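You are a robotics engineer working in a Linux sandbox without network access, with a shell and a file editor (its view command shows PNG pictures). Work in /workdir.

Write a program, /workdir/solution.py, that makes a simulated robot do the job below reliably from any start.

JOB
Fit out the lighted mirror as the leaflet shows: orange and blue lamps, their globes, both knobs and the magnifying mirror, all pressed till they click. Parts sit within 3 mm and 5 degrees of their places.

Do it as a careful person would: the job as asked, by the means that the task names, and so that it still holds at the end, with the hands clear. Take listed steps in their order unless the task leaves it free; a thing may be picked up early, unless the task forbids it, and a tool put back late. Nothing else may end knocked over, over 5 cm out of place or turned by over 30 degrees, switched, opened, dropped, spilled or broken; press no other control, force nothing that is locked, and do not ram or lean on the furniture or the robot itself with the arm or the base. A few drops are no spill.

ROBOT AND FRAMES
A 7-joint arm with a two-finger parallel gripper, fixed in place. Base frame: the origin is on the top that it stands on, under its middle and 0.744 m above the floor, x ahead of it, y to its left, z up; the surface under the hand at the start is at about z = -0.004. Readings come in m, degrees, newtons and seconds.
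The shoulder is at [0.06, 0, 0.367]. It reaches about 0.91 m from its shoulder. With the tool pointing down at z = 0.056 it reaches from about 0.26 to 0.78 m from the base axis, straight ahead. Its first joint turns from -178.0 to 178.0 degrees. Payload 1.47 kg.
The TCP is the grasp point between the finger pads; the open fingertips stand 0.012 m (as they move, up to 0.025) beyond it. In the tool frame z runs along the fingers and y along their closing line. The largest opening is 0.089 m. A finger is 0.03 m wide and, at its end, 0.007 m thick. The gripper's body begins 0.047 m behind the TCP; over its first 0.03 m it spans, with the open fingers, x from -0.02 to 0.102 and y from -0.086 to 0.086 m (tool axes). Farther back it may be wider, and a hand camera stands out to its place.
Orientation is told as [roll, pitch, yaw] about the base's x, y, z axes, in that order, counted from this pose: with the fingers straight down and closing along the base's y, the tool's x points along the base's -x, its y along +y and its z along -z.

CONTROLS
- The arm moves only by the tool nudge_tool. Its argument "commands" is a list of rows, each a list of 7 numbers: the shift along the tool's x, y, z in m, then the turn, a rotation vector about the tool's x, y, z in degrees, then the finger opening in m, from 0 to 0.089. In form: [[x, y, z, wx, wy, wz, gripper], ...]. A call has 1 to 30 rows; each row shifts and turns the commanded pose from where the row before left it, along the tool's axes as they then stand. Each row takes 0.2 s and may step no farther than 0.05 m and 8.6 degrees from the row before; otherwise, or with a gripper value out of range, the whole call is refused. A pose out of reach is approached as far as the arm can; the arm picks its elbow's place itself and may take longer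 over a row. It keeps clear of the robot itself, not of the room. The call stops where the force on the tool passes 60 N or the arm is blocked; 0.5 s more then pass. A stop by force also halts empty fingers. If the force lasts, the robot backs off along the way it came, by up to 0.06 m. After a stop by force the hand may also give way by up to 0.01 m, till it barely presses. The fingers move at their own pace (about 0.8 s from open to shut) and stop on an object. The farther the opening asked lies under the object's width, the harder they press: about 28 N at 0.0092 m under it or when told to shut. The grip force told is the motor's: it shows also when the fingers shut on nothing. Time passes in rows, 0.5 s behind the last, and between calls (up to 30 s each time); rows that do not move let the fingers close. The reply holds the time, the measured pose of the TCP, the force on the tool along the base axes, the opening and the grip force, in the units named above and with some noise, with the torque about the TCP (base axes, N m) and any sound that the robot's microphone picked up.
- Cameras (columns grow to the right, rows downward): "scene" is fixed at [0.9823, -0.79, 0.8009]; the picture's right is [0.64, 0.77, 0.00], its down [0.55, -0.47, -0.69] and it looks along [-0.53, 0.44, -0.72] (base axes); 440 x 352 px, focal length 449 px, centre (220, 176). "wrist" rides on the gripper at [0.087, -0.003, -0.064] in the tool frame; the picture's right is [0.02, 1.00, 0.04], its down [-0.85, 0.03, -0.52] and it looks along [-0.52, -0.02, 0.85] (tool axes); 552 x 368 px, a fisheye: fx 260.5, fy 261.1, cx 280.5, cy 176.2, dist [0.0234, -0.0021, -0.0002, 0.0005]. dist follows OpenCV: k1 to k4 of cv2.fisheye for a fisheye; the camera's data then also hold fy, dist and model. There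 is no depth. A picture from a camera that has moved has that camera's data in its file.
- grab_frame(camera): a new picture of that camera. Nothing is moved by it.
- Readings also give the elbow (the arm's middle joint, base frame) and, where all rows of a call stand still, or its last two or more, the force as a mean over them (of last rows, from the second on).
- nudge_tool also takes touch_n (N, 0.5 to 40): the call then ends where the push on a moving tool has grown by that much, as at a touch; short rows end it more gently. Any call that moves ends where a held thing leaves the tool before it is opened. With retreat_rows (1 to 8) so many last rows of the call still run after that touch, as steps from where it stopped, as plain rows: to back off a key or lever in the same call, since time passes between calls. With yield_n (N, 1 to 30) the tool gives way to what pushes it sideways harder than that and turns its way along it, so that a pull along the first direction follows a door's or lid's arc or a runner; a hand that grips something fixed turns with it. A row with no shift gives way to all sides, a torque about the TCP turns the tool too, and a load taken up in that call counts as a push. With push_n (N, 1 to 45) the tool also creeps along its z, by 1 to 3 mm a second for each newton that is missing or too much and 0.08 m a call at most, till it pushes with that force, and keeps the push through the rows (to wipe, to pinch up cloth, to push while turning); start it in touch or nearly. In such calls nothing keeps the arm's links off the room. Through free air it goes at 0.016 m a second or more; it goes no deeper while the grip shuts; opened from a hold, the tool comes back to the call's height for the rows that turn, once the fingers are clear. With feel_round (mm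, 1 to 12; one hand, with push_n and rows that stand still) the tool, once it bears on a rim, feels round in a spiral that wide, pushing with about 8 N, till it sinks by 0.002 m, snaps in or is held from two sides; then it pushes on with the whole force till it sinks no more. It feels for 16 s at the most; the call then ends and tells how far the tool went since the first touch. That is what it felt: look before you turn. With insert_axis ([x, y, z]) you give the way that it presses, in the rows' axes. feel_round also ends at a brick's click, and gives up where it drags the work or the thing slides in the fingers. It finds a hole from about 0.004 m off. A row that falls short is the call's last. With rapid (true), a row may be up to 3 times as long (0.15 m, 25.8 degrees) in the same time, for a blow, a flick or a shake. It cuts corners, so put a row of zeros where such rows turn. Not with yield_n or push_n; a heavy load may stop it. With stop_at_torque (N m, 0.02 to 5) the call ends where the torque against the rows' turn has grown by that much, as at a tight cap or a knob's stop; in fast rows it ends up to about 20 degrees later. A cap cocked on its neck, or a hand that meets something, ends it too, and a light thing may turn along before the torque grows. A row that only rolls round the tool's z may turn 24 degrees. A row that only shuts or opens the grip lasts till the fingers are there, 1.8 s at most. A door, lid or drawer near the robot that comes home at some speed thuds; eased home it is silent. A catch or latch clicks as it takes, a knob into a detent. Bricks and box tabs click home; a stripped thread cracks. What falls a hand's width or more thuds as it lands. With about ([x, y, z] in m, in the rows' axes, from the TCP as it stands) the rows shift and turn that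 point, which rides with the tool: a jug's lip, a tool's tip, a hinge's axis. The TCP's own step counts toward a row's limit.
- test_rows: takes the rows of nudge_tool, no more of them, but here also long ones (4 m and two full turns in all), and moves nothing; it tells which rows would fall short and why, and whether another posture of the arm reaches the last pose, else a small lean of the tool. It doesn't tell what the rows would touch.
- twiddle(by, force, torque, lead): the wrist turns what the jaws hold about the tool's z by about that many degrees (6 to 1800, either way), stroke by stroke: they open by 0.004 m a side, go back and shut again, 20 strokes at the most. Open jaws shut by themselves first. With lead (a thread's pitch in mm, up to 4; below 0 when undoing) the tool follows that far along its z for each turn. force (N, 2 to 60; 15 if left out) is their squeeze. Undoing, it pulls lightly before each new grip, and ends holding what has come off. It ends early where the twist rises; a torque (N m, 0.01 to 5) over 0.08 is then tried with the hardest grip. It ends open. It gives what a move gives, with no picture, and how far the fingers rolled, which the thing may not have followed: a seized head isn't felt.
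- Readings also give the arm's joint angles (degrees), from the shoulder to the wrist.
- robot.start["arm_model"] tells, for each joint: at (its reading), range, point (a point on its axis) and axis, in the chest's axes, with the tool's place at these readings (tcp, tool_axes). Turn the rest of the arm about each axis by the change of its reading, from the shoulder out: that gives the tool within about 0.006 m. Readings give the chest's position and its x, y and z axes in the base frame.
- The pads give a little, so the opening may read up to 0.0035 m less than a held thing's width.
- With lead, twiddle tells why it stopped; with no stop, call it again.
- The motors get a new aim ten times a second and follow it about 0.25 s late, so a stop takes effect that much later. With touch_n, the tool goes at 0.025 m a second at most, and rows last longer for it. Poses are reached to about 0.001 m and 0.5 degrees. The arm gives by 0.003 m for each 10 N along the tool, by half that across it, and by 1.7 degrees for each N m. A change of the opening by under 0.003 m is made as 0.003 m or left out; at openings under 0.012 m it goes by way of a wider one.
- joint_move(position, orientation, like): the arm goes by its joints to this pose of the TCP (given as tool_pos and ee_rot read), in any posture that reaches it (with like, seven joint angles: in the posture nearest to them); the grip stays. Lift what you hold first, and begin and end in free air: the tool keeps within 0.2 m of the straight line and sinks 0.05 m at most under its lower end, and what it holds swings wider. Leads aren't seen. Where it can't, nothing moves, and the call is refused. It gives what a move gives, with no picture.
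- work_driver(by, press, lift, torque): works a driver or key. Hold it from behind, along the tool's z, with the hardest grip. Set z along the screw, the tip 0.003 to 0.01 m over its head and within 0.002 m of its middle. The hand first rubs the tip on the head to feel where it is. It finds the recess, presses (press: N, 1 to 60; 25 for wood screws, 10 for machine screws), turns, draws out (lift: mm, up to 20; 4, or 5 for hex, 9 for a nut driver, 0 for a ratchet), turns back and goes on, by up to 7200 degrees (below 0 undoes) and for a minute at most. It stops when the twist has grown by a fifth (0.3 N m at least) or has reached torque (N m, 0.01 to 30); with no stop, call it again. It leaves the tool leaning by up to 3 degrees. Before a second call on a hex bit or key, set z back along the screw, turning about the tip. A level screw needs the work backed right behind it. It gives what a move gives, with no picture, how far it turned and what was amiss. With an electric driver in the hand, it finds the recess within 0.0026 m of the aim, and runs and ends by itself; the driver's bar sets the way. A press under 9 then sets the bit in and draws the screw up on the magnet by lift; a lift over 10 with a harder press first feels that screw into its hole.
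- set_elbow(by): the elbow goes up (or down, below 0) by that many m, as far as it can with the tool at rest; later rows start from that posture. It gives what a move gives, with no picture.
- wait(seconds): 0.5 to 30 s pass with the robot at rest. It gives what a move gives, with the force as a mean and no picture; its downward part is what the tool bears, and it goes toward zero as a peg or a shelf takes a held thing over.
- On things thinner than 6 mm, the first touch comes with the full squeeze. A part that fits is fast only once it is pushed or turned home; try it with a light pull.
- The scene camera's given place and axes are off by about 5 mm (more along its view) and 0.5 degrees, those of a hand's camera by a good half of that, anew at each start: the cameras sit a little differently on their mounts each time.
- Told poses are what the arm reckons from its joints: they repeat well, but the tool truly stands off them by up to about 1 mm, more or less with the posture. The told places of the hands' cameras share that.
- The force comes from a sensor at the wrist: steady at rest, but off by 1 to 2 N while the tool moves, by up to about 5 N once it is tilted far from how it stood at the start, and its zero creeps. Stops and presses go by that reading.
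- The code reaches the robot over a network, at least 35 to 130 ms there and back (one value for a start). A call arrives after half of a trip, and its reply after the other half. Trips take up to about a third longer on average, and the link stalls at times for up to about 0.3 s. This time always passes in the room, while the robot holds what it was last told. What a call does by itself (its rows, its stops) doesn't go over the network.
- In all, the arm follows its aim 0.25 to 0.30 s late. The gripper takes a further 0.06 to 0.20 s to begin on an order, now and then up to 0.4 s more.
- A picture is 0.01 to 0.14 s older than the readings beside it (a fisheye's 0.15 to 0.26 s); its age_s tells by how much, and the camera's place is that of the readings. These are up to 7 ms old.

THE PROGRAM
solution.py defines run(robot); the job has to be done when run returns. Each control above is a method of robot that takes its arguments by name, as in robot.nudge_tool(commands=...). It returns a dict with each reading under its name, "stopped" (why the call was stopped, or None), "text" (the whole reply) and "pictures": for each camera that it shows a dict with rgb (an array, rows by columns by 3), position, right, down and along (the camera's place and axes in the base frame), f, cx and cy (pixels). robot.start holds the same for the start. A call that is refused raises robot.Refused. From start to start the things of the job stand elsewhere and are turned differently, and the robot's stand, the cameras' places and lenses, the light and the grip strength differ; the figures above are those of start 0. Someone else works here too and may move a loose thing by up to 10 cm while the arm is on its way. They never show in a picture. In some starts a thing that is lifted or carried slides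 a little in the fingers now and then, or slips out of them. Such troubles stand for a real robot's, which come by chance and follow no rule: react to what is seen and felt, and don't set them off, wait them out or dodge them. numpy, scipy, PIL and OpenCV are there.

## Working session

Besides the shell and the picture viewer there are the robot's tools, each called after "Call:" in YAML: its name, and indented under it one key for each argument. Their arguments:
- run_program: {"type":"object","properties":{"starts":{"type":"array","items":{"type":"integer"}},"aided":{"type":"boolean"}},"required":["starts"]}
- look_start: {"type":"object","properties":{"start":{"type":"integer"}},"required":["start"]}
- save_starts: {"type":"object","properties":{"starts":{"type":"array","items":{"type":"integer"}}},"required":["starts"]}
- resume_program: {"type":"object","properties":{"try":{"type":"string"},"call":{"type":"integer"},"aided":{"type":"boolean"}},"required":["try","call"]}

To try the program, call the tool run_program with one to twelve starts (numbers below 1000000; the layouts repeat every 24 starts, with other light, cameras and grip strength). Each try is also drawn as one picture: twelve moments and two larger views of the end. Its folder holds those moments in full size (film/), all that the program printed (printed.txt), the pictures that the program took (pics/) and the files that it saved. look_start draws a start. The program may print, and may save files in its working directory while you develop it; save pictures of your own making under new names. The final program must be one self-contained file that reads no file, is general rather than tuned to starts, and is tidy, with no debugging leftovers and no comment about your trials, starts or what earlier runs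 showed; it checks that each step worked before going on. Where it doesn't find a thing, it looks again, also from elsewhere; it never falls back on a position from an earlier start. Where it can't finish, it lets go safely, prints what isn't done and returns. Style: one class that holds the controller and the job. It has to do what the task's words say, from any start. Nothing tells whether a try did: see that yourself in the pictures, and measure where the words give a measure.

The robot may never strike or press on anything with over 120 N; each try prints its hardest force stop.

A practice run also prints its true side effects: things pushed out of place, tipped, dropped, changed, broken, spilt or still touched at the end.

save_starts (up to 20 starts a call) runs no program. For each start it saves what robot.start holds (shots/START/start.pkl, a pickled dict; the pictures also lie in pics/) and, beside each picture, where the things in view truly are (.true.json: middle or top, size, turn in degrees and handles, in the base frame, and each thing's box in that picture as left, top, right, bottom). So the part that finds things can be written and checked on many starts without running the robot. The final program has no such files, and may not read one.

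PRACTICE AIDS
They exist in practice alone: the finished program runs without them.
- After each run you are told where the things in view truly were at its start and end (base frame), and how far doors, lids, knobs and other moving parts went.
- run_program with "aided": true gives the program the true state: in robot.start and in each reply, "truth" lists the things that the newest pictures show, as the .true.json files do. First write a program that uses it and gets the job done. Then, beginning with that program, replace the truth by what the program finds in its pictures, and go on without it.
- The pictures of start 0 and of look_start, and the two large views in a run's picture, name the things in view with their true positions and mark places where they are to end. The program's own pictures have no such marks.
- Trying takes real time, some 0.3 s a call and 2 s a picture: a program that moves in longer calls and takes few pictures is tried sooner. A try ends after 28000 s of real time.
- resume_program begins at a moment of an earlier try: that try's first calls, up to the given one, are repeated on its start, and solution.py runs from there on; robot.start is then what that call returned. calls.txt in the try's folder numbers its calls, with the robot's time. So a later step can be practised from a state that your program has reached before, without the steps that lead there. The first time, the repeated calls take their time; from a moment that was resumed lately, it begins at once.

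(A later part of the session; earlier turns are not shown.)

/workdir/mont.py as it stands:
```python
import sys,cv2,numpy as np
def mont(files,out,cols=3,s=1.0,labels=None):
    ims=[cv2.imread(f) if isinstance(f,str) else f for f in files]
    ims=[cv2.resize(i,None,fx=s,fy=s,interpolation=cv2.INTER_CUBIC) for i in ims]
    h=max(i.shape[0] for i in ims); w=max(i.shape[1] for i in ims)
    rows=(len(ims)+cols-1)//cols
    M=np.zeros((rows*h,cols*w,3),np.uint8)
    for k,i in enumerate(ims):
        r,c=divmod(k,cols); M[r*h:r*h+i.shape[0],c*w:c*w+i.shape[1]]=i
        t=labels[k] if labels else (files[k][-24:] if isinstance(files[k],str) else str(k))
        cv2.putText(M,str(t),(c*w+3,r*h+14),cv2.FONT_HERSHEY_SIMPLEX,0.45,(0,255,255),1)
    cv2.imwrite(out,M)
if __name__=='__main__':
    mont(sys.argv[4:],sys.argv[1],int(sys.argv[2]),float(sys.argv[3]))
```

View /workdir/v/a.png

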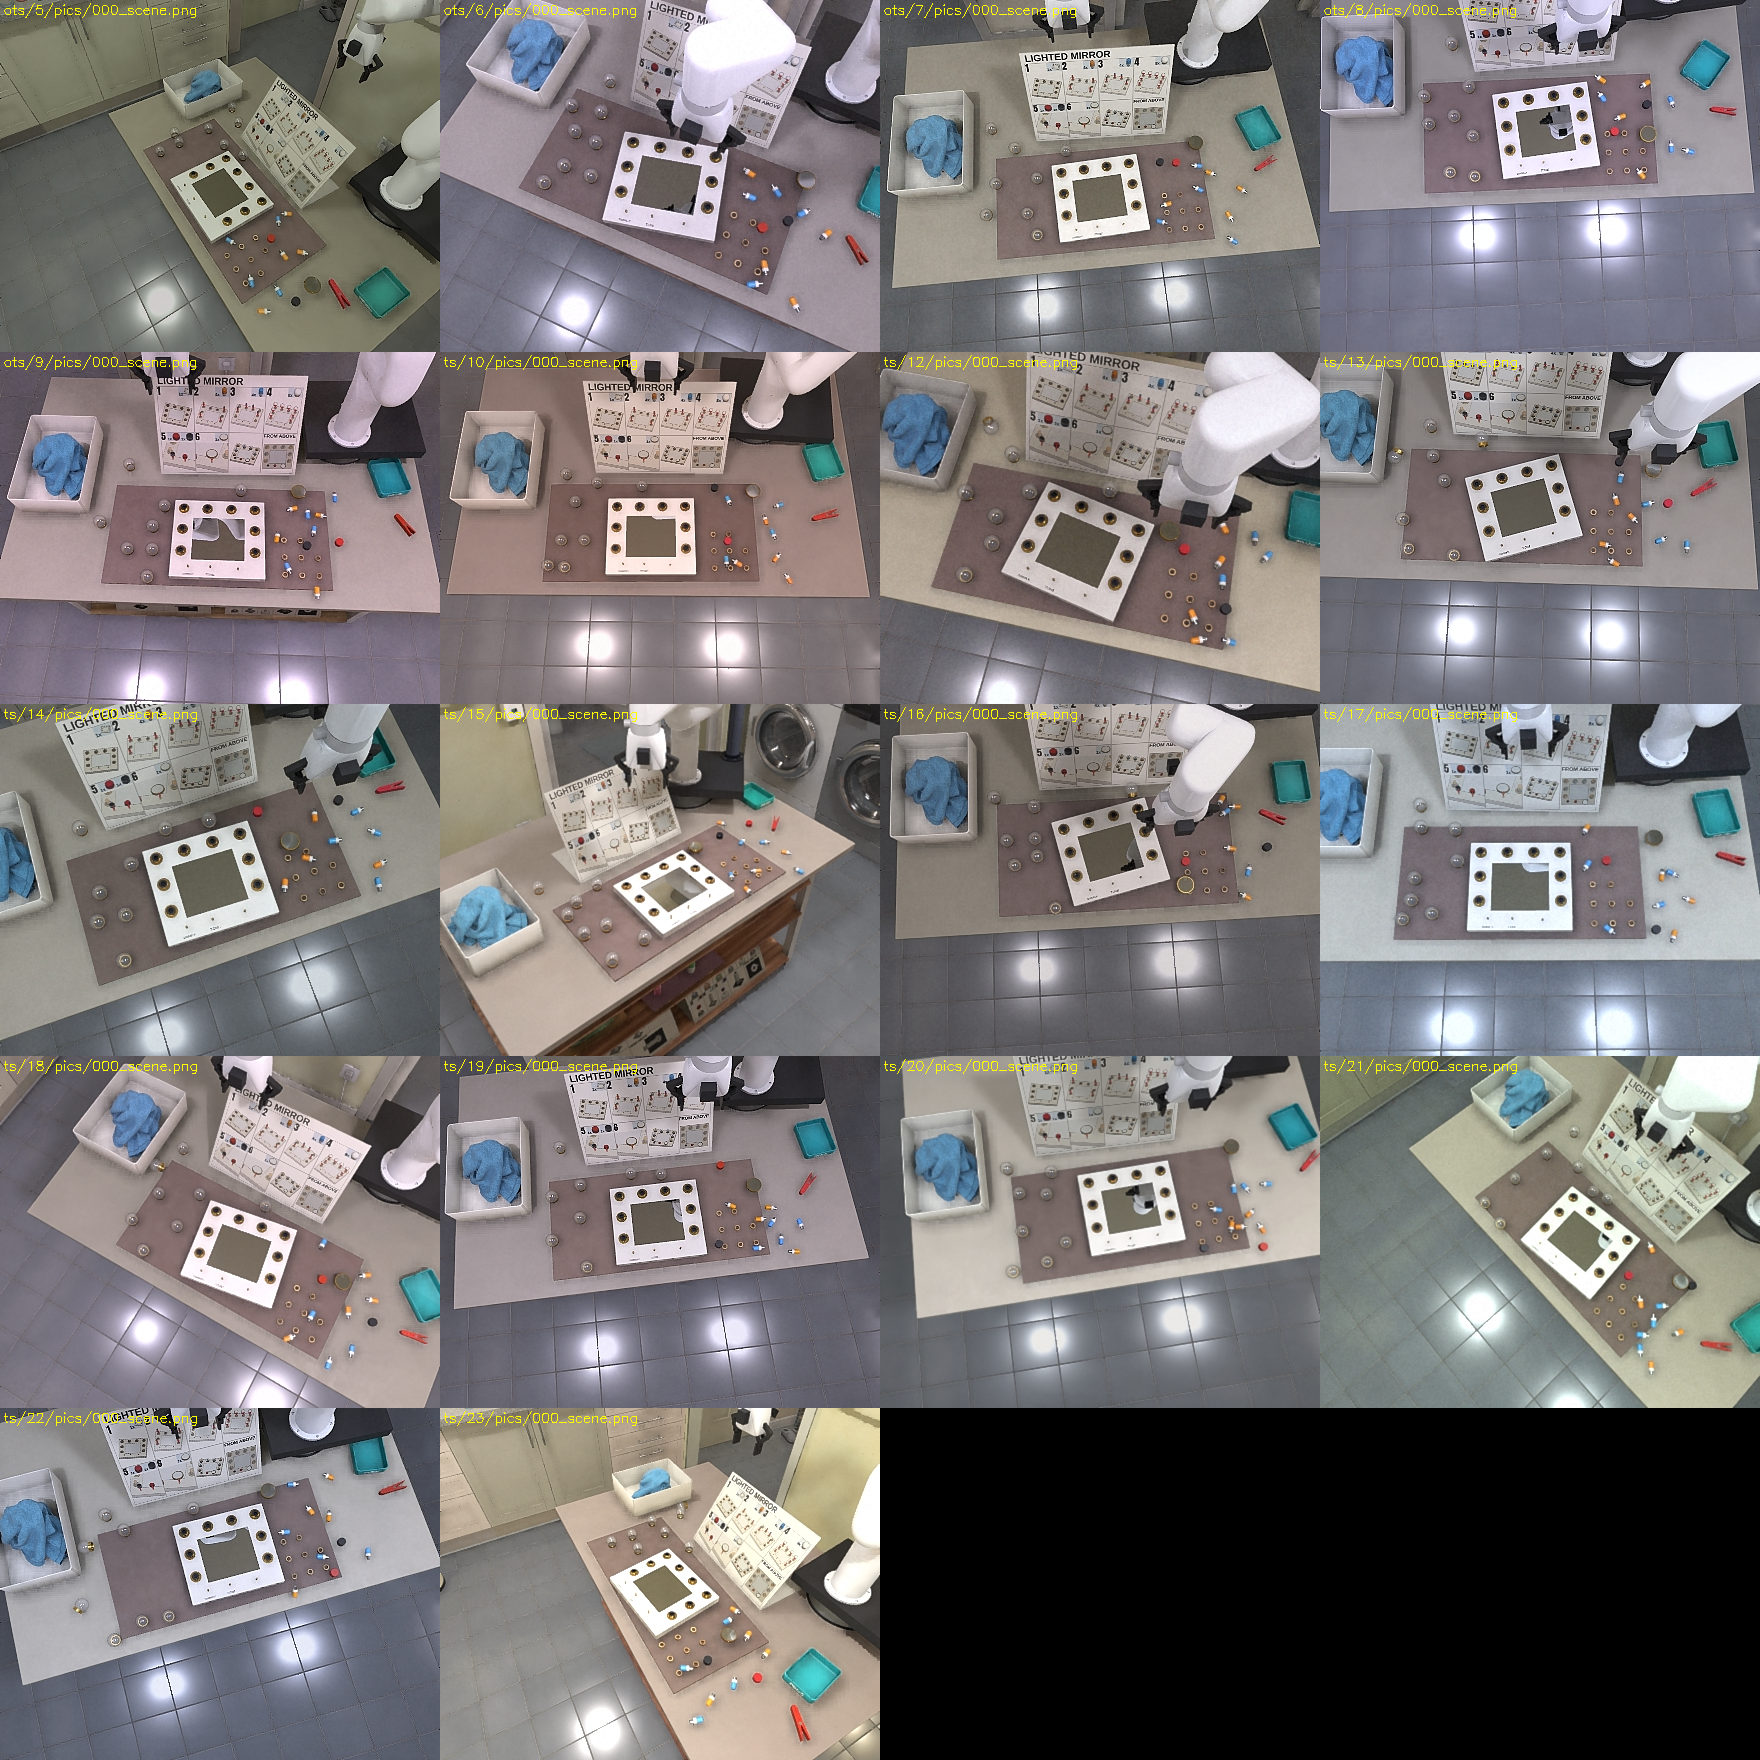

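```bash
cd /workdir; python3 -c "
import pickle,numpy as np
c=pickle.load(open('shots/0/start.pkl','rb'))['pictures']['scene']
def ray(u,v): 
    d=c['along']+c['right']*(u-c['cx'])/c['f']+c['down']*(v-c['cy'])/c['f']; return d
def hit(u,v,z): 
    d=ray(u/3,v/3); return c['position']+d*(z-c['position'][2])/d[2]
print(hit(390,592,-.004),hit(725,370,-.004),hit(260,488,-.004))
for z in (.15,.2,.22,.25,.3): print(z,hit(212,260,z),hit(612,68,z))
print('knobs',hit(1020,392,.012),hit(1092,395,.01),'mag',hit(812,398,.02))
print('pins',hit(795,688,.03),hit(849,637,.03),hit(916,581,.03))
print('sock',[hit(*p,.04).round(3) for p in [(720,670),(651,620),(586,574),(650,525),(711,478),(766,435),(830,473),(898,511)]])
print('mat',[hit(*p,.004).round(3) for p in [(290,715),(588,1012),(1160,480),(867,318)]])
"
cat > base.py <<'E'
import time, pickle
import numpy as np, cv2
from scipy.spatial.transform import Rotation as Rot
R0=np.diag([-1.,1.,-1.])
def rv(v): return Rot.from_rotvec(np.asarray(v,float)).as_matrix()
def rz(a): return rv([0,0,np.radians(a)])
def ry(a): return rv([0,np.radians(a),0])
def rx(a): return rv([np.radians(a),0,0])
def tool(yaw,pitch=0,roll=0): return rz(yaw)@ry(pitch)@rx(roll)@R0
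class B:
    def __init__(s,robot):
        s.r=robot; s.take(robot.start); s.n=0
    def take(s,o):
        s.o=o; s.p=np.array(o['tool_pos']); s.R=Rot.from_euler('xyz',o['ee_rot'],degrees=True).as_matrix()@R0
        if not hasattr(s,'g'): s.g=0.089 if o['finger_force']<1 else 0.0
        return o
    def log(s,tag=''):
        o=s.o
        print(tag,'t',o['clock'],o['tool_pos'],o['ee_rot'],'F',o['ft_force'],'T',o.get('torque'),'gap',o['finger_gap'],o['finger_force'],'q',o['joint angles'],o['stopped'],{k:o[k] for k in o if k not in ('clock','tool_pos','ee_rot','ft_force','torque','finger_gap','finger_force','joint angles','stopped','text','pictures','elbow','chest position','chest axes','truth','arm_model')})
    def rows(s,p,R,step=0.04,turn=8.0):
        w=Rot.from_matrix(s.R.T@R).as_rotvec()
        n=int(max(1,np.ceil(np.linalg.norm(p-s.p)/step),np.ceil(np.degrees(np.linalg.norm(w))/turn)))
        out=[];Rc=s.R
        for i in range(n):
            out.append([*(Rc.T@(p-s.p)/n),*np.degrees(w/n),s.g]); Rc=Rc@rv(w/n)
        return [[float(x) for x in r] for r in out]
    def go(s,p,R=None,step=0.04,**k):
        p=np.array(p,float); R=s.R if R is None else R
        rows=s.rows(p,R,step)
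        for i in range(0,len(rows),30):
            s.take(s.r.nudge_tool(commands=rows[i:i+30],**k))
            if s.o['stopped']: break
        return s.o
    def grip(s,g):
        s.g=g; return s.take(s.r.nudge_tool(commands=[[0,0,0,0,0,0,g]]))
    def jm(s,p,R,like=None):
        e=Rot.from_matrix(R@R0).as_euler('xyz',degrees=True)
        k={} if like is None else {'like':[float(x) for x in like]}
        return s.take(s.r.joint_move(position=[float(x) for x in p],orientation=[float(x) for x in e],**k))
    def snap(s,name,cam='wrist'):
        o=s.r.grab_frame(camera=cam); c=dict(o['pictures'][cam])
        c['p']=s.p; c['R']=s.R; c['truth']=o.get('truth'); c['gap']=s.o['finger_gap']
        pickle.dump(c,open(f'{name}.pkl','wb')); cv2.imwrite(f'{name}.png',c['rgb'][...,::-1]); return c
    def view(s,target,R,dist):
        cam=np.array([.087,-.003,-.064]); ax=np.array([-.52,-.02,.85])
        return np.array(target)-R@(cam+ax*dist)
E
cat base.py > solution.py; cat >> solution.py <<'E'
def run(robot):
    b=B(robot); t=time.time()
    b.jm([.45,-.1,.3],tool(0),[-15,-10,0,90,0,90,-15]); b.log('jm'); print(b.o['text'],b.o.keys(),time.time()-t)
    b.go([.45,-.1,.28]); b.log(); print(b.o['text'],b.o.keys(),type(b.o['pictures']),list(b.o['pictures']),time.time()-t)
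    b.snap('a0'); print(time.time()-t)
    b.go([.45,.03,.06],tool(0)); b.log(); b.snap('a1')
    b.go([.52,.07,.05],tool(0)); b.log(); c=b.snap('a2'); print(c['truth'])
    b.go([.40,-.11,.07],tool(0)); b.log(); c=b.snap('a3'); print(c['truth'])
    b.go([.54,-.18,.08],tool(0)); b.log(); b.snap('a4')
    b.go([.60,-.25,.07],tool(0)); b.log(); b.snap('a5')
    b.go([.55,-.4,.12],tool(0)); b.go([.50,-.486,.08],tool(0)); b.log(); b.snap('a6')
    b.go([.45,-.35,.3],tool(0));
    b.go([.40,-.35,.3],tool(-90));
    b.go([.36,-.35,.25],tool(-179,-20)); b.log(); b.snap('a7')
    b.go([.27,-.40,.2],tool(-179,-20)); b.log(); b.snap('a8')
    b.go([.27,-.30,.2],tool(-179,-20)); b.log(); b.snap('a9')
    b.go([.31,-.25,.1],tool(-179,-20)); b.log(); b.snap('a10')
    b.go([.31,-.45,.1],tool(-179,-20)); b.log(); b.snap('a11')
    print(time.time()-t)
E
```

```text
[ 0.30955644 -0.50344448 -0.004     ] [ 0.27650484 -0.11745011 -0.004     ] [ 0.13821422 -0.52518471 -0.004     ]
0.15 [ 0.03348997 -0.47575933  0.15      ] [-0.00845878 -0.01927041  0.15      ]
0.2 [ 0.10637444 -0.49989826  0.2       ] [ 0.06764806 -0.07847533  0.2       ]
0.22 [ 0.13552823 -0.50955384  0.22      ] [ 0.09809079 -0.10215729  0.22      ]
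0.25 [ 0.17925891 -0.5240372   0.25      ] [ 0.14375489 -0.13768024  0.25      ]
0.3 [ 0.25214338 -0.54817614  0.3       ] [ 0.21986173 -0.19688516  0.3       ]
knobs [0.48377133 0.05121892 0.012     ] [0.52675758 0.09957697 0.01      ] mag [ 0.37574241 -0.10444036  0.02      ]
pins [ 0.60060332 -0.34359837  0.03      ] [ 0.59257515 -0.2807569   0.03      ] [ 0.58690029 -0.2021987   0.03      ]
sock [array([ 0.56 , -0.379,  0.04 ]), array([ 0.493, -0.387,  0.04 ]), array([ 0.426, -0.396,  0.04 ]), array([ 0.418, -0.326,  0.04 ]), array([ 0.409, -0.254,  0.04 ]), array([ 0.4  , -0.185,  0.04 ]), array([ 0.467, -0.176,  0.04 ]), array([ 0.533, -0.166,  0.04 ])]
mat [array([ 0.37 , -0.625,  0.004]), array([ 0.683, -0.596,  0.004]), array([0.629, 0.061, 0.004]), array([0.313, 0.033, 0.004])]
```

Call:
run_program:
  starts: [0]
  aided: true

```text
start 0: the program ran to its end; ended at 28 s after 28 calls; force stops 0; side effects: none; picture: runs/004_start0/film.png
truly, at the start (base frame, m): mirror frame middle [0.489, -0.277, 0.022], turned 97.0 degrees; warm lamp middle [0.4, 0.088, 0.003], turned 161.0 degrees; lamp globe middle [0.641, -0.569, 0.025], turned -23.0 degrees; cool lamp middle [0.348, 0.087, 0.003], turned 11.0 degrees; lamp globe middle [0.642, -0.51, 0.025], turned -94.0 degrees; warm lamp middle [0.469, -0.111, 0.011], turned 85.0 degrees; lamp globe middle [0.354, -0.654, 0.014], turned 177.0 degrees; cool lamp middle [0.389, 0.06, 0.003], turned 104.0 degrees; lamp globe middle [0.398, -0.478, 0.025], turned 18.0 degrees; cool lamp middle [0.516, -0.094, 0.011], turned 179.0 degrees; lamp globe middle [0.228, -0.569, 0.017], turned 171.0 degrees; warm lamp middle [0.584, 0.034, 0.011], turned 84.0 degrees; lamp globe middle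 [0.483, -0.486, 0.025], turned -150.0 degrees; cool lamp middle [0.457, 0.1, 0.003], turned 141.0 degrees; lamp globe middle [0.327, -0.226, 0.025], turned 118.0 degrees; warm lamp middle [0.419, 0.011, 0.011], turned 148.0 degrees
truly, at the end (base frame, m): mirror frame middle [0.489, -0.277, 0.022], turned 97.0 degrees; warm lamp middle [0.4, 0.088, 0.003], turned 161.0 degrees; lamp globe middle [0.641, -0.569, 0.025], turned -23.0 degrees; cool lamp middle [0.348, 0.087, 0.003], turned 11.0 degrees; lamp globe middle [0.642, -0.51, 0.025], turned -94.0 degrees; warm lamp middle [0.469, -0.111, 0.011], turned 85.0 degrees; lamp globe middle [0.354, -0.654, 0.014], turned 177.0 degrees; cool lamp middle [0.389, 0.06, 0.003], turned 104.0 degrees; lamp globe middle [0.398, -0.478, 0.025], turned 18.0 degrees; cool lamp middle [0.516, -0.094, 0.011], turned 179.0 degrees; lamp globe middle [0.228, -0.569, 0.017], turned 171.0 degrees; warm lamp middle [0.584, 0.034, 0.011], turned 84.0 degrees; lamp globe middle [0.483, -0.486, 0.025], turned -150.0 degrees; cool lamp middle [0.457, 0.1, 0.003], turned 141.0 degrees; lamp globe middle [0.327, -0.226, 0.025], turned 118.0 degrees; warm lamp middle [0.419, 0.011, 0.011], turned 148.0 degrees
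ow a turn about the tool's z of": [60.0, -290.0]}
 t 12.9 [0.6009, -0.251, 0.0696] [-0.1, 0.0, 0.3] F [0.0, -0.1, 0.0] T [0.0, 0.01, 0.01] gap 0.0887 0.1 q [-152.6, -97.0, 90.9, 90.3, 96.9, 89.0, 116.7] None {"joints allow a turn about the tool's z of": [50.0, -290.0]}
 t 17.1 [0.542, -0.4119, 0.1148] [-0.1, 0.1, -0.1] F [-0.3, 0.1, 0.3] T [-0.02, -0.04, 0.0] gap 0.0887 0.0 q [-175.4, -90.7, 90.0, 79.1, 90.6, 89.7, 105.5] None {'out of reach, approached as far as the arm can': 'row 1 (row 1: joint 1 at its end (1 is at the shoulder); short by 0.02 m and 0.0 degrees)', "joints allow a turn about the tool's z of": [70.0, -280.0]}
 t 23.3 [0.3992, -0.3507, 0.2986] [-0.2, -0.3, -90.7] F [0.0, -0.4, -0.1] T [0.05, 0.01, 0.0] gap 0.0887 0.1 q [-168.6, -98.6, 57.0, 108.7, 87.7, 123.6, 175.2] None {'out of reach, approached as far as the arm can': 'row 1 (row 1: joint 7 at its end (1 is at the shoulder); short by 0.005 m and 7.0 degrees)', "joints allow a turn about the tool's z of": [0.0, -350.0]}
 t 24.3 [0.3996, -0.3505, 0.2982] [-0.1, -0.2, -90.7] F [0.0, -0.1, -0.1] T [0.01, 0.01, 0.0] gap 0.0887 0.0 q [-168.6, -98.6, 57.1, 108.7, 87.7, 123.6, 175.2] None {'out of reach, approached as far as the arm can': 'row 1 (row 1: joint 7 at its end (1 is at the shoulder); short by 0.014 m and 7.0 degrees)', "joints allow a turn about the tool's z of": [0.0, -350.0]}
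 t 25.3 [0.3996, -0.3505, 0.2982] [-0.1, -0.2, -90.7] F [0.0, -0.2, -0.1] T [0.03, 0.0, 0.0] gap 0.0887 0.0 q [-168.6, -98.6, 57.1, 108.7, 87.7, 123.6, 175.2] None {'out of reach, approached as far as the arm can': 'row 1 (row 1: joint 7 at its end (1 is at the shoulder); short by 0.014 m and 8.0 degrees)', "joints allow a turn about the tool's z of": [0.0, -350.0]}
 t 26.4 [0.3996, -0.3505, 0.2981] [-0.1, -0.2, -90.7] F [0.0, -0.1, -0.1] T [0.01, 0.01, 0.0] gap 0.0887 0.1 q [-168.6, -98.6, 57.1, 108.7, 87.7, 123.6, 175.2] None {'out of reach, approached as far as the arm can': 'row 1 (row 1: joint 7 at its end (1 is at the shoulder); short by 0.02 m and 8.0 degrees)', "joints allow a turn about the tool's z of": [0.0, -350.0]}
 t 27.6 [0.3996, -0.3505, 0.2982] [-0.1, -0.2, -90.7] F [0.0, -0.2, -0.1] T [0.03, 0.0, 0.0] gap 0.0887 0.0 q [-168.6, -98.6, 57.1, 108.7, 87.7, 123.6, 175.2] None {'out of reach, approached as far as the arm can': 'row 1 (row 1: joint 7 at its end (1 is at the shoulder); short by 0.02 m and 8.0 degrees)', "joints allow a turn about the tool's z of": [0.0, -350.0]}
30.63110065460205
```

```bash
cd /workdir; ls runs/004_start0 runs/004_start0/*/; cut -c1-900 runs/004_start0/printed.txt | head -42; head -5 runs/004_start0/calls.txt | cut -c1-200
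```

```text
runs/004_start0:
a0.pkl
a0.png
a1.pkl
a1.png
a10.pkl
a10.png
a11.pkl
a11.png
a2.pkl
a2.png
a3.pkl
a3.png
a4.pkl
a4.png
a5.pkl
a5.png
a6.pkl
a6.png
a7.pkl
a7.png
a8.pkl
a8.png
a9.pkl
a9.png
calls.txt
film
film.png
pics
printed.txt
solution.py

runs/004_start0/film/:
00_0s.png
01_0s.png
02_6s.png
03_6s.png
04_13s.png
05_13s.png
06_19s.png
07_19s.png
08_24s.png
09_24s.png
10_28s.png
11_28s.png

runs/004_start0/pics/:
000_scene.json
000_scene.png
000_wrist.json
000_wrist.png
003_wrist.json
003_wrist.png
005_wrist.json
005_wrist.png
008_wrist.json
008_wrist.png
010_wrist.json
010_wrist.png
012_wrist.json
012_wrist.png
015_wrist.json
015_wrist.png
018_wrist.json
018_wrist.png
023_wrist.json
023_wrist.png
026_wrist.json
026_wrist.png
028_wrist.json
028_wrist.png
030_wrist.json
030_wrist.png
032_wrist.json
032_wrist.png
jm t 1.5 [0.4502, -0.1005, 0.2998] [-0.1, -0.1, -0.2] F [0.0, -0.3, 0.1] T [0.05, 0.0, 0.0] gap 0.0887 0.0 q [-120.6, -91.5, 60.7, 125.8, 73.1, 114.2, 110.6] None {}
clock: 1.5
tool_pos: [0.4502, -0.1005, 0.2998]
ee_rot: [-0.1, -0.1, -0.2]
ft_force: [0.0, -0.3, 0.1]
torque: [0.05, 0.0, 0.0]
finger_gap: 0.0887
finger_force: 0.0
joint angles: [-120.6, -91.5, 60.7, 125.8, 73.1, 114.2, 110.6]
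elbow: [0.249, 0.2302, 0.3851]
chest position: [0.0001, -0.0, 0.3669]
chest axes: [[1.0, 0.0, 0.0], [0.0, 1.0, 0.0], [0.0, 0.0, 1.0]] dict_keys(['stopped', 'text', 'clock', 'tool_pos', 'ee_rot', 'ft_force', 'torque', 'finger_gap', 'finger_force', 'joint angles', 'elbow', 'chest position', 'chest axes', 'truth', 'pictures']) 1.2645902633666992
 t 2.4 [0.4497, -0.0996, 0.2804] [0.0, 0.0, -0.2] F [0.1, 0.0, 0.2] T [0.0, 0.01, 0.01] gap 0.0887 0.1 q [-119.1, -92.7, 63.2, 127.8, 75.0, 112.6, 110.9] None {"joints allow a turn about the tool's z of": [60.0, -330.0]}
clock: 2.4
tool_pos: [0.4497, -0.0996, 0.2804]
ee_rot: [0.0, 0.0, -0.2]
ft_force: [0.1, 0.0, 0.2]
torque: [0.0, 0.01, 0.01]
finger_gap: 0.0887
finger_force: 0.1
joint angles: [-119.1, -92.7, 63.2, 127.8, 75.0, 112.6, 110.9]
elbow: [0.2439, 0.2341, 0.3769]
joints allow a turn about the tool's z of: [60.0, -330.0]
chest position: [0.0001, -0.0, 0.3669]
chest axes: [[1.0, 0.0, 0.0], [0.0, 1.0, 0.0], [0.0, 0.0, 1.0]] dict_keys(['stopped', 'text', 'clock', 'tool_pos', 'ee_rot', 'ft_force', 'torque', 'finger_gap', 'finger_force', 'joint angles', 'elbow', "joints allow a turn about the tool's z of", 'chest position', 'chest axes', 'truth', 'pictures']) <class 'dict'> [] 1.936737298965454
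2.8804285526275635
 t 4.8 [0.4494, 0.0304, 0.0598] [0.0, 0.2, 0.2] F [0.2, -0.5, 0.4] T [0.08, 0.03, 0.0] gap 0.0887 0.0 q [-90.3, -96.8, 98.3, 137.1, 100.6, 89.5, 131.8] None {"joints allow a turn about the tool's z of": [40.0, -310.0]}
 t 6.2 [0.5207, 0.0694, 0.0503] [-0.3, -0.1, 0.2] F [0.0, -0.6, 0.2] T [0.08, 0.0, 0.0] gap 0.0887 0.1 q [-97.7, -97.9, 96.9, 121.5, 100.1, 88.1, 140.0] None {"joints allow a turn about the tool's z of": [30.0, -310.0]}
[{'name': 'mirror frame', 'centre': [0.489, -0.277, 0.022], 'size': [0.273, 0.244, 0.037], 'yaw': 97.0, 'tilt': 0, 'foot_top_z': [0.004, 0.041]}, {'name': 'warm lamp', 'centre': [0.4, 0.088, 0.003], 'size': [0.015, 0.015, 0.035], 'yaw': 161.0, 'tilt': 91, 'foot_top_z': [-0.006, 0.012]}, {'name': 'lamp globe', 'centre': [0.641, -0.569, 0.025], 'size': [0.039, 0.039, 0.042], 'yaw': -23.0, 'tilt': 0, 'foot_top_z': [0.004, 0.046]}, {'name': 'cool lamp', 'centre': [0.348, 0.087, 0.003], 'size': [0.015, 0.015, 0.035], 'yaw': 11.0, 'tilt': 91, 'foot_top_z': [-0.006, 0.012]}, {'name': 'lamp globe', 'centre': [0.642, -0.51, 0.025], 'size': [0.039, 0.039, 0.042], 'yaw': -94.0, 'tilt': 0, 'foot_top_z': [0.004, 0.046]}, {'name': 'warm lamp', 'centre': [0.469, -0.111, 0.011], 'size': [0.015, 0.015, 0.035], 'yaw': 85.0, 'tilt': 91, 'foot_top_z': [0.002, 0.02]}, {'name': 'lamp globe', 'centre': [0.354,
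 t 8.2 [0.3987, -0.1092, 0.0689] [0.4, -0.1, -0.1] F [-0.2, -0.3, 0.4] T [0.04, -0.03, 0.0] gap 0.0887 0.0 q [-107.3, -94.6, 98.4, 144.3, 99.8, 89.2, 108.1] None {"joints allow a turn about the tool's z of": [60.0, -280.0]}
[{'name': 'mirror frame', 'centre': [0.489, -0.277, 0.022], 'size': [0.273, 0.244, 0.037], 'yaw': 97.0, 'tilt': 0, 'foot_top_z': [0.004, 0.041]}, {'name': 'warm lamp', 'centre': [0.4, 0.088, 0.003], 'size': [0.015, 0.015, 0.035], 'yaw': 161.0, 'tilt': 91, 'foot_top_z': [-0.006, 0.012]}, {'name': 'lamp globe', 'centre': [0.641, -0.569, 0.025], 'size': [0.039, 0.039, 0.042], 'yaw': -23.0, 'tilt': 0, 'foot_top_z': [0.004, 0.046]}, {'name': 'cool lamp', 'centre': [0.348, 0.087, 0.003], 'size': [0.015, 0.015, 0.035], 'yaw': 11.0, 'tilt': 91, 'foot_top_z': [-0.006, 0.012]}, {'name': 'lamp globe', 'centre': [0.642, -0.51, 0.025], 'size': [0.039, 0.039, 0.042], 'yaw': -94.0, 'tilt': 0, 'foot_top_z': [0.004, 0.046]}, {'name': 'warm lamp', 'centre': [0.469, -0.111, 0.011], 'size': [0.015, 0.015, 0.035], 'yaw': 85.0, 'tilt': 91, 'foot_top_z': [0.002, 0.02]}, {'name': 'lamp globe', 'centre': [0.354,
 t 10.6 [0.54, -0.1796, 0.0799] [0.1, -0.1, -0.2] F [-0.1, -0.3, 0.2] T [0.04, -0.01, 0.0] gap 0.0887 0.0 q [-134.2, -95.9, 92.3, 111.9, 96.4, 90.1, 113.9] None {"joints allow a turn about the tool's z of": [60.0, -290.0]}
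 t 12.9 [0.6009, -0.251, 0.0696] [-0.1, 0.0, 0.3] F [0.0, -0.1, 0.0] T [0.0, 0.01, 0.01] gap 0.0887 0.1 q [-152.6, -97.0, 90.9, 90.3, 96.9, 89.0, 116.7] None {"joints allow a turn about the tool's z of": [50.0, -290.0]}
 t 17.1 [0.542, -0.4119, 0.1148] [-0.1, 0.1, -0.1] F [-0.3, 0.1, 0.3] T [-0.02, -0.04, 0.0] gap 0.0887 0.0 q [-175.4, -90.7, 90.0, 79.1, 90.6, 89.7, 105.5] None {'out of reach, approached as far as the arm can': 'row 1 (row 1: joint 1 at its end (1 is at the shoulder); short by 0.02 m and 0.0 degrees)', "joints allow a turn about the tool's z of": [70.0, -280.0]}
 t 23.3 [0.3992, -0.3507, 0.2986] [-0.2, -0.3, -90.7] F [0.0, -0.4, -0.1] T [0.05, 0.01, 0.0] gap 0.0887 0.1 q [-168.6, -98.6, 57.0, 108.7, 87.7, 123.6, 175.2] None {'out of reach, approached as far as the arm can': 'row 1 (row 1: joint 7 at its end (1 is at the shoulder); short by 0.005 m and 7.0 degrees)', "joints allow a turn about the tool's z of": [0.0, -350.0]}
 t 24.3 [0.3996, -0.3505, 0.2982] [-0.1, -0.2, -90.7] F [0.0, -0.1, -0.1] T [0.01, 0.01, 0.0] gap 0.0887 0.0 q [-168.6, -98.6, 57.1, 108.7, 87.7, 123.6, 175.2] None {'out of reach, approached as far as the arm can': 'row 1 (row 1: joint 7 at its end (1 is at the shoulder); short by 0.014 m and 7.0 degrees)', "joints allow a turn about the tool's z of": [0.0, -350.0]}
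 t 25.3 [0.3996, -0.3505, 0.2982] [-0.1, -0.2, -90.7] F [0.0, -0.2, -0.1] T [0.03, 0.0, 0.0] gap 0.0887 0.0 q [-168.6, -98.6, 57.1, 108.7, 87.7, 123.6, 175.2] None {'out of reach, approached as far as the arm can': 'row 1 (row 1: joint 7 at its end (1 is at the shoulder); short by 0.014 m and 8.0 degrees)', "joints allow a turn about the tool's z of": [0.0, -350.0]}
 t 26.4 [0.3996, -0.3505, 0.2981] [-0.1, -0.2, -90.7] F [0.0, -0.1, -0.1] T [0.01, 0.01, 0.0] gap 0.0887 0.1 q [-168.6, -98.6, 57.1, 108.7, 87.7, 123.6, 175.2] None {'out of reach, approached as far as the arm can': 'row 1 (row 1: joint 7 at its end (1 is at the shoulder); short by 0.02 m and 8.0 degrees)', "joints allow a turn about the tool's z of": [0.0, -350.0]}
 t 27.6 [0.3996, -0.3505, 0.2982] [-0.1, -0.2, -90.7] F [0.0, -0.2, -0.1] T [0.03, 0.0, 0.0] gap 0.0887 0.0 q [-168.6, -98.6, 57.1, 108.7, 87.7, 123.6, 175.2] None {'out of reach, approached as far as the arm can': 'row 1 (row 1: joint 7 at its end (1 is at the shoulder); short by 0.02 m and 8.0 degrees)', "joints allow a turn about the tool's z of": [0.0, -350.0]}
30.63110065460205
1 1.5 s joint_move
2 2.4 s nudge_tool
3 2.5 s grab_frame
4 4.8 s nudge_tool
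5 4.9 s grab_frame
```

View /workdir/runs/004_start0/film.png

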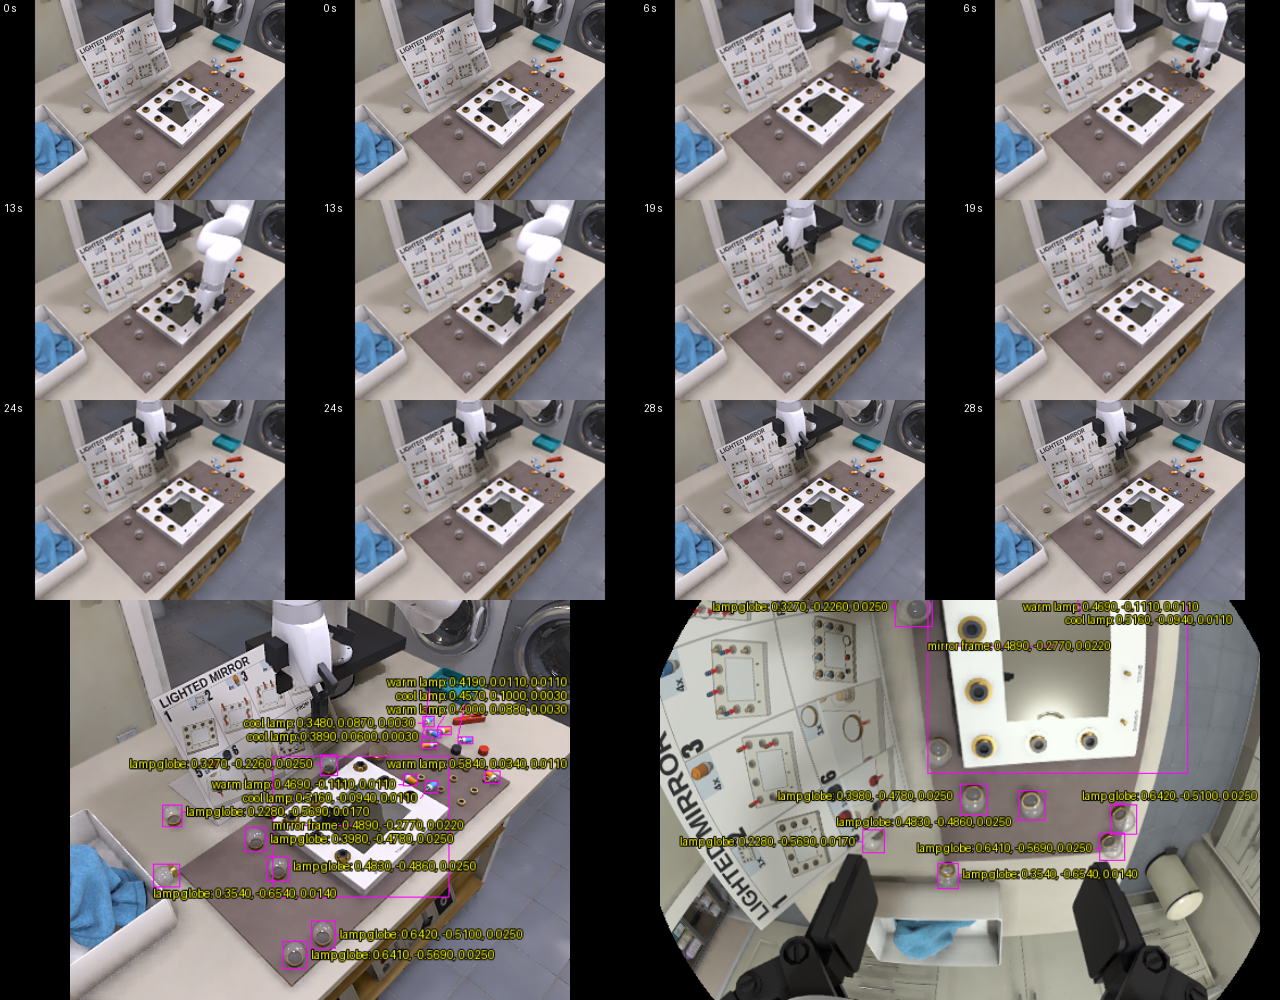

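```bash
cd /workdir; python3 mont.py v/a.png 2 1.6 runs/004_start0/a{1,2,3,4,5,6}.png
```

```text
(no output)
```

View /workdir/v/a.png

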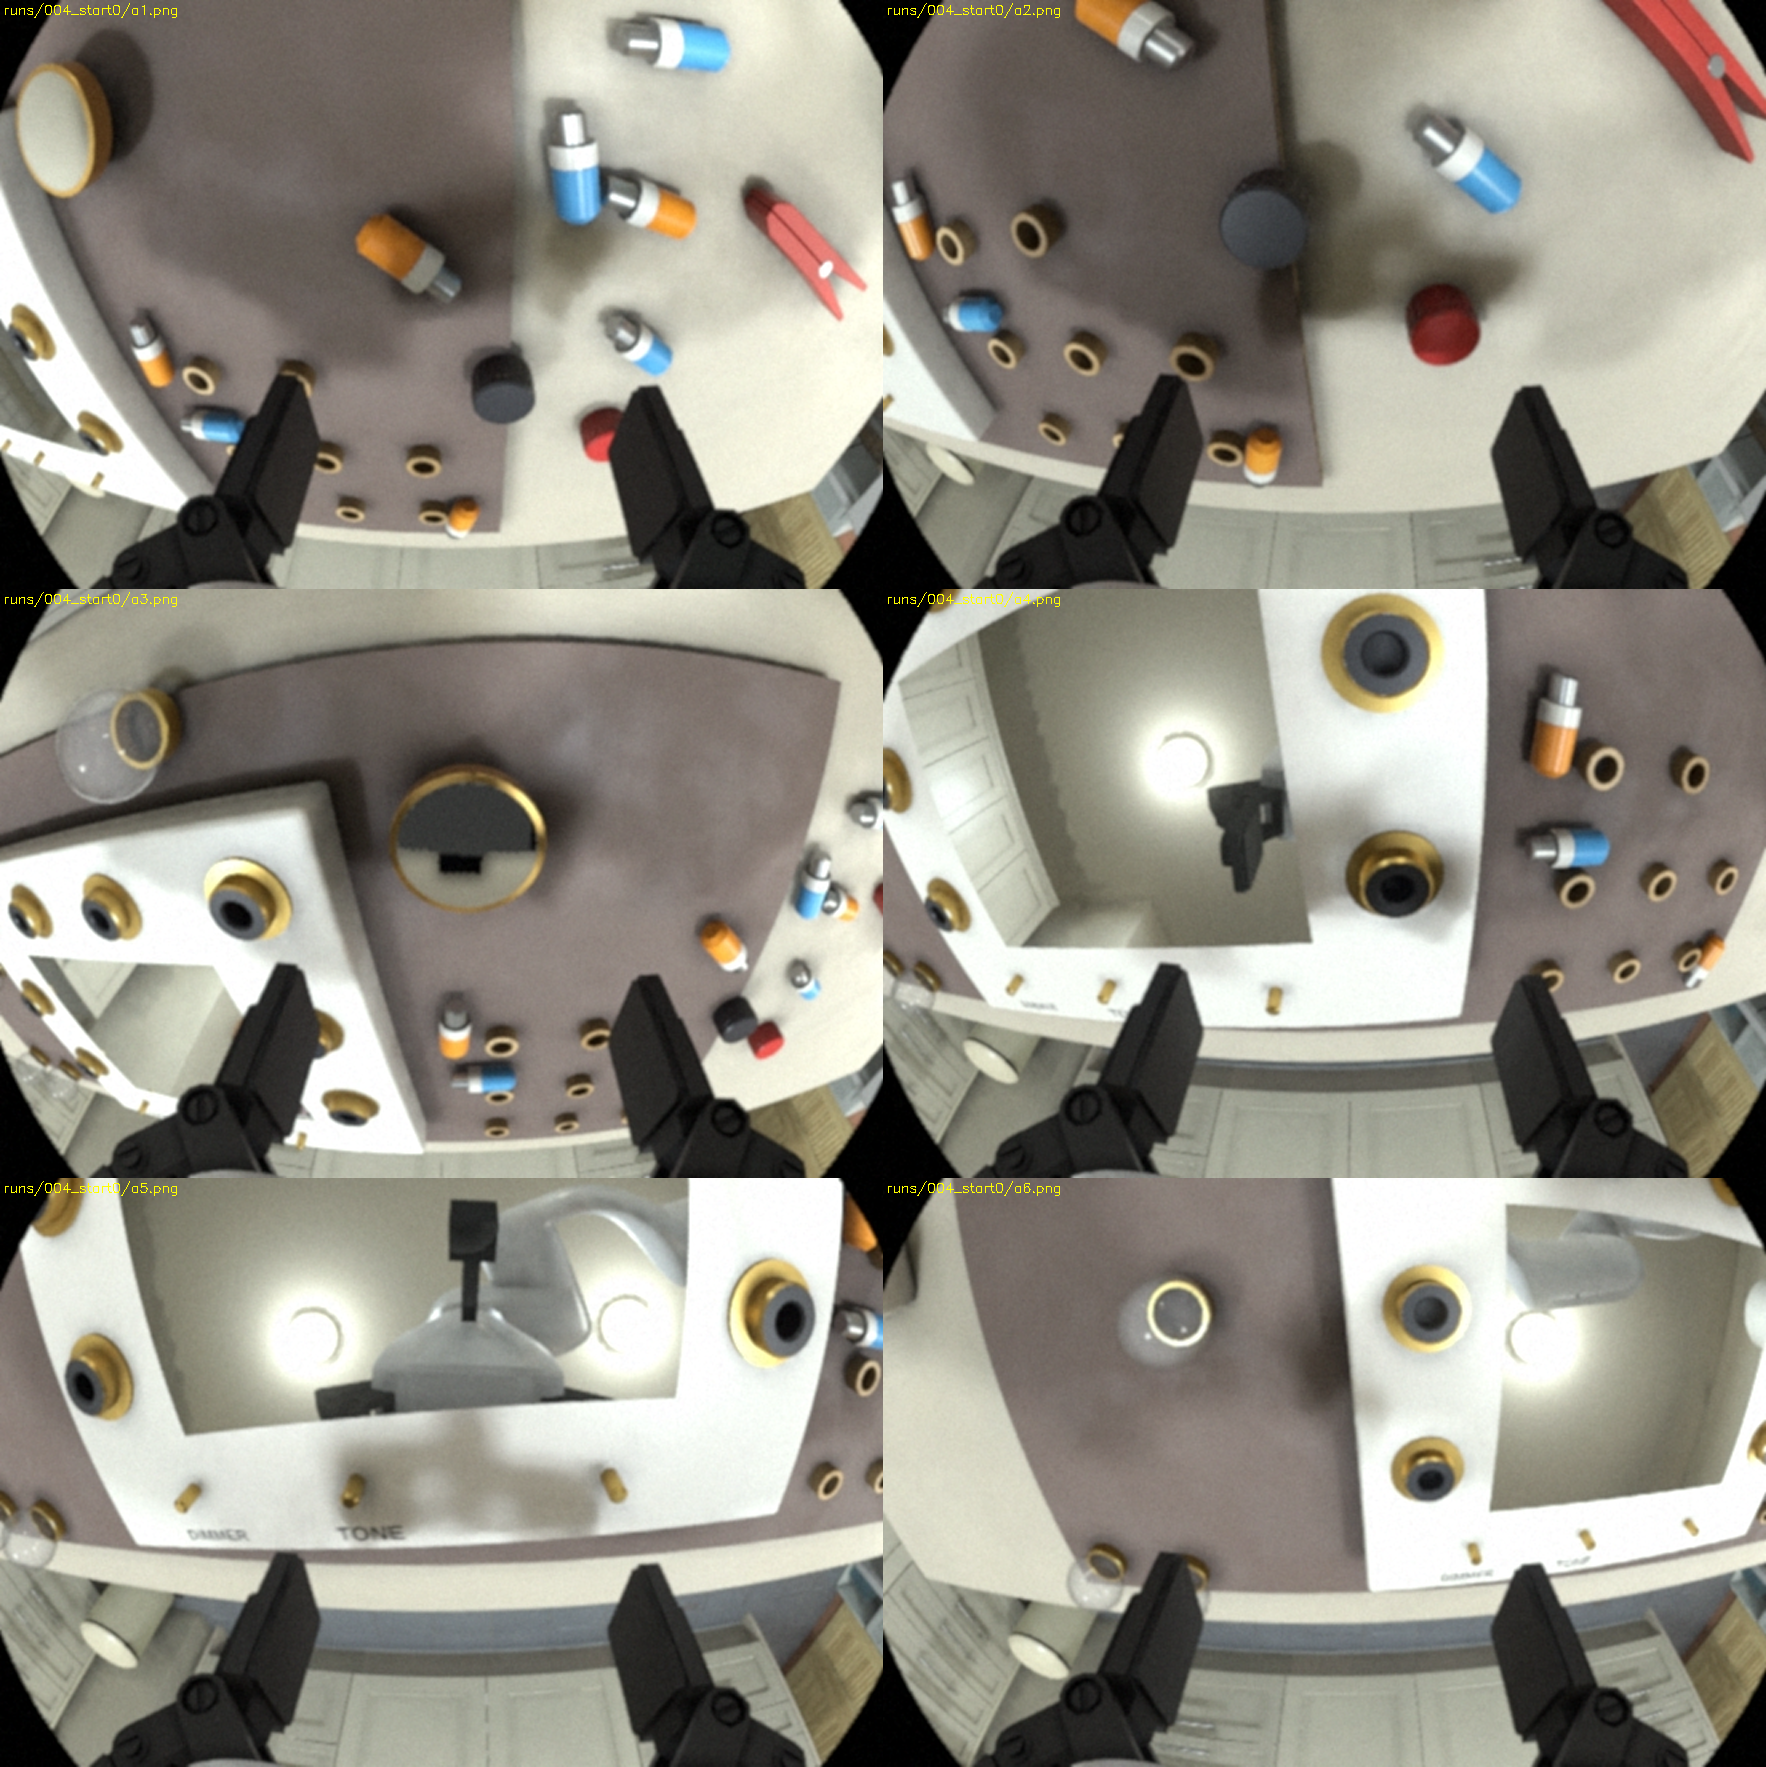

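```bash
cd /workdir; cat > kin.py <<'E'
import numpy as np
from scipy.spatial.transform import Rotation as Rot
def rv(v): return Rot.from_rotvec(np.asarray(v,float)).as_matrix()
class Kin:
    def __init__(s,st):
        m=st['arm_model']; C=np.array(st['chest axes']).T; c=np.array(st['chest position'])
        s.q0=np.radians(m['at']); s.lim=np.radians(m['range'])
        s.P=np.array(m['point'])@C.T+c; A=np.array(m['axis'])@C.T; s.A=A/np.linalg.norm(A,axis=1)[:,None]
        s.t=C@m['tcp']+c; s.T=C@np.array(m['tool_axes']).T
        s.K=np.array([np.cross(np.eye(3),a) for a in s.A]); s.K2=s.K@s.K
    def fk(s,q):
        d=q-s.q0; Rs=np.eye(3)+np.sin(d)[:,None,None]*s.K+(1-np.cos(d))[:,None,None]*s.K2
        R=np.eye(3); t=np.zeros(3); P=[];A=[]
        for i in range(7):
            P.append(R@s.P[i]+t); A.append(R@s.A[i])
            R=R@Rs[i]; t=P[-1]-R@s.P[i]
        return R@s.t+t,R@s.T,np.array(P),np.array(A)
    def ik(s,p,R,q,lock3=True):
        q=q.copy()
        for it in range(60):
            t,T,P,A=s.fk(q)
            e=np.r_[p-t,0.3*Rot.from_matrix(R@T.T).as_rotvec()]
            if np.linalg.norm(e)<1e-4: return q
            J=np.r_[np.cross(A,t-P).T,0.3*A.T]
            if lock3: J[:,2]=0
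            dq=J.T@np.linalg.solve(J@J.T+1e-4*np.eye(6),e)
            q+=dq*min(1,.4/np.abs(dq).max())
        return None
    def solve(s,p,R):
        az=np.arctan2(p[1],p[0]-.06); yaw=np.arctan2(-R[0,1],R[1,1])
        q=s.ik(np.array(p),R,np.array([az,0,0,1.3,0,1.2,(az-yaw)%(2*np.pi)-np.pi]))
        return None if q is None else np.degrees((q+np.pi)%(2*np.pi)-np.pi)
E
python3 -c "
import pickle,numpy as np
from kin import *
from base import *
np.set_printoptions(precision=4,suppress=True)
for s in (0,1,5):
  k=Kin(pickle.load(open(f'shots/{s}/start.pkl','rb')))
  for x in k.fk(np.zeros(7)): print(x.round(4).tolist())
print(k.fk(np.radians([-120.6, -91.5, 60.7, 125.8, 73.1, 114.2, 110.6]))[:2])
print(k.solve([.45,-.1,.3],tool(0)), k.solve([.45,-.1,.3],tool(180)),k.solve([.77,0,.056],tool(180)))
"
```

```text
[-0.041, -0.0, 1.2492]
[[-1.0, 0.0005, -0.0001], [-0.0005, -1.0, 0.0001], [-0.0001, 0.0001, 1.0]]
[[0.0601, 0.0, 0.3669], [0.0601, 0.0, 0.3669], [0.0601, 0.0001, 0.66], [0.1125, 0.0001, 0.6599], [0.035, 0.0001, 1.0024], [0.035, 0.0001, 1.0024], [-0.041, -0.0, 1.0994]]
[[0.0, 0.0, 1.0], [-0.0004, 1.0, 0.0], [-0.0, 0.0001, 1.0], [-0.0003, 1.0, -0.0001], [-0.0, 0.0001, 1.0], [-0.0005, 1.0, -0.0002], [-0.0001, 0.0001, 1.0]]
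[-0.0411, -0.0001, 1.2493]
[[-1.0, 0.0002, -0.0001], [-0.0002, -1.0, -0.0], [-0.0001, -0.0, 1.0]]
[[0.06, -0.0001, 0.3669], [0.06, -0.0001, 0.3669], [0.06, -0.0001, 0.6599], [0.1125, -0.0001, 0.6599], [0.0349, -0.0001, 1.0025], [0.0349, -0.0001, 1.0025], [-0.0411, -0.0001, 1.0995]]
[[0.0, 0.0, 1.0], [-0.0002, 1.0, 0.0], [-0.0, 0.0, 1.0], [-0.0001, 1.0, -0.0], [-0.0, -0.0, 1.0], [-0.0002, 1.0, 0.0], [-0.0001, -0.0, 1.0]]
[-0.0409, 0.0001, 1.2492]
[[-1.0, 0.0001, 0.0001], [-0.0001, -1.0, 0.0], [0.0001, 0.0, 1.0]]
[[0.0601, 0.0001, 0.3669], [0.0601, 0.0001, 0.3669], [0.0601, 0.0002, 0.66], [0.1126, 0.0001, 0.6599], [0.0351, 0.0001, 1.0024], [0.0351, 0.0001, 1.0024], [-0.0409, 0.0002, 1.0994]]
[[0.0, 0.0, 1.0], [0.0, 1.0, 0.0], [0.0, -0.0, 1.0], [-0.0, 1.0, -0.0], [0.0, 0.0001, 1.0], [-0.0001, 1.0, -0.0], [0.0001, 0.0, 1.0]]
(array([ 0.4503, -0.1004,  0.3   ]), array([[-1.    ,  0.0049,  0.0009],
       [ 0.0049,  1.    , -0.0021],
       [-0.0009, -0.0021, -1.    ]]))
[-14.4155 -10.9695   0.     133.3213  -0.001   57.6439 165.5814] [-14.4008 -11.0006   0.     133.3521  -0.0011  57.6443 -14.4038] [-0.0066 73.6855  0.     44.933  -0.0056 61.3724 -0.0087]
```

```bash
cd /workdir; cat kin.py base.py > solution.py; cat >> solution.py <<'E'
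def run(robot):
    b=B(robot); k=Kin(robot.start)
    def L(t=''): print(t,b.o['clock'],b.o['tool_pos'],b.o['ee_rot'],b.o['joint angles'],b.o['stopped'])
    def jm(p,R): b.jm(p,R,k.solve(p,R)); L('jm')
    jm([.45,-.1,.33],tool(100))
    jm([.36,-.33,.25],tool(175,-20)); b.snap('a7')
    b.go([.27,-.40,.2]); L(); b.snap('a8')
    b.go([.25,-.26,.2]); L(); b.snap('a9')
    b.go([.30,-.2,.11]); L(); b.snap('a10')
    b.go([.32,-.42,.11]); L(); b.snap('a11')
    b.go([.5,-.42,.11],tool(150)); L()
    b.go([.4,.1,.08],tool(150)); L()
    b.go([.3,.0,.08],tool(150)); L()
    b.go([.5,-.42,.11],tool(150)); L()
    b.go([.64,-.57,.1],tool(138,30)); L(); b.snap('a12')
E
```

```text
(no output)
```

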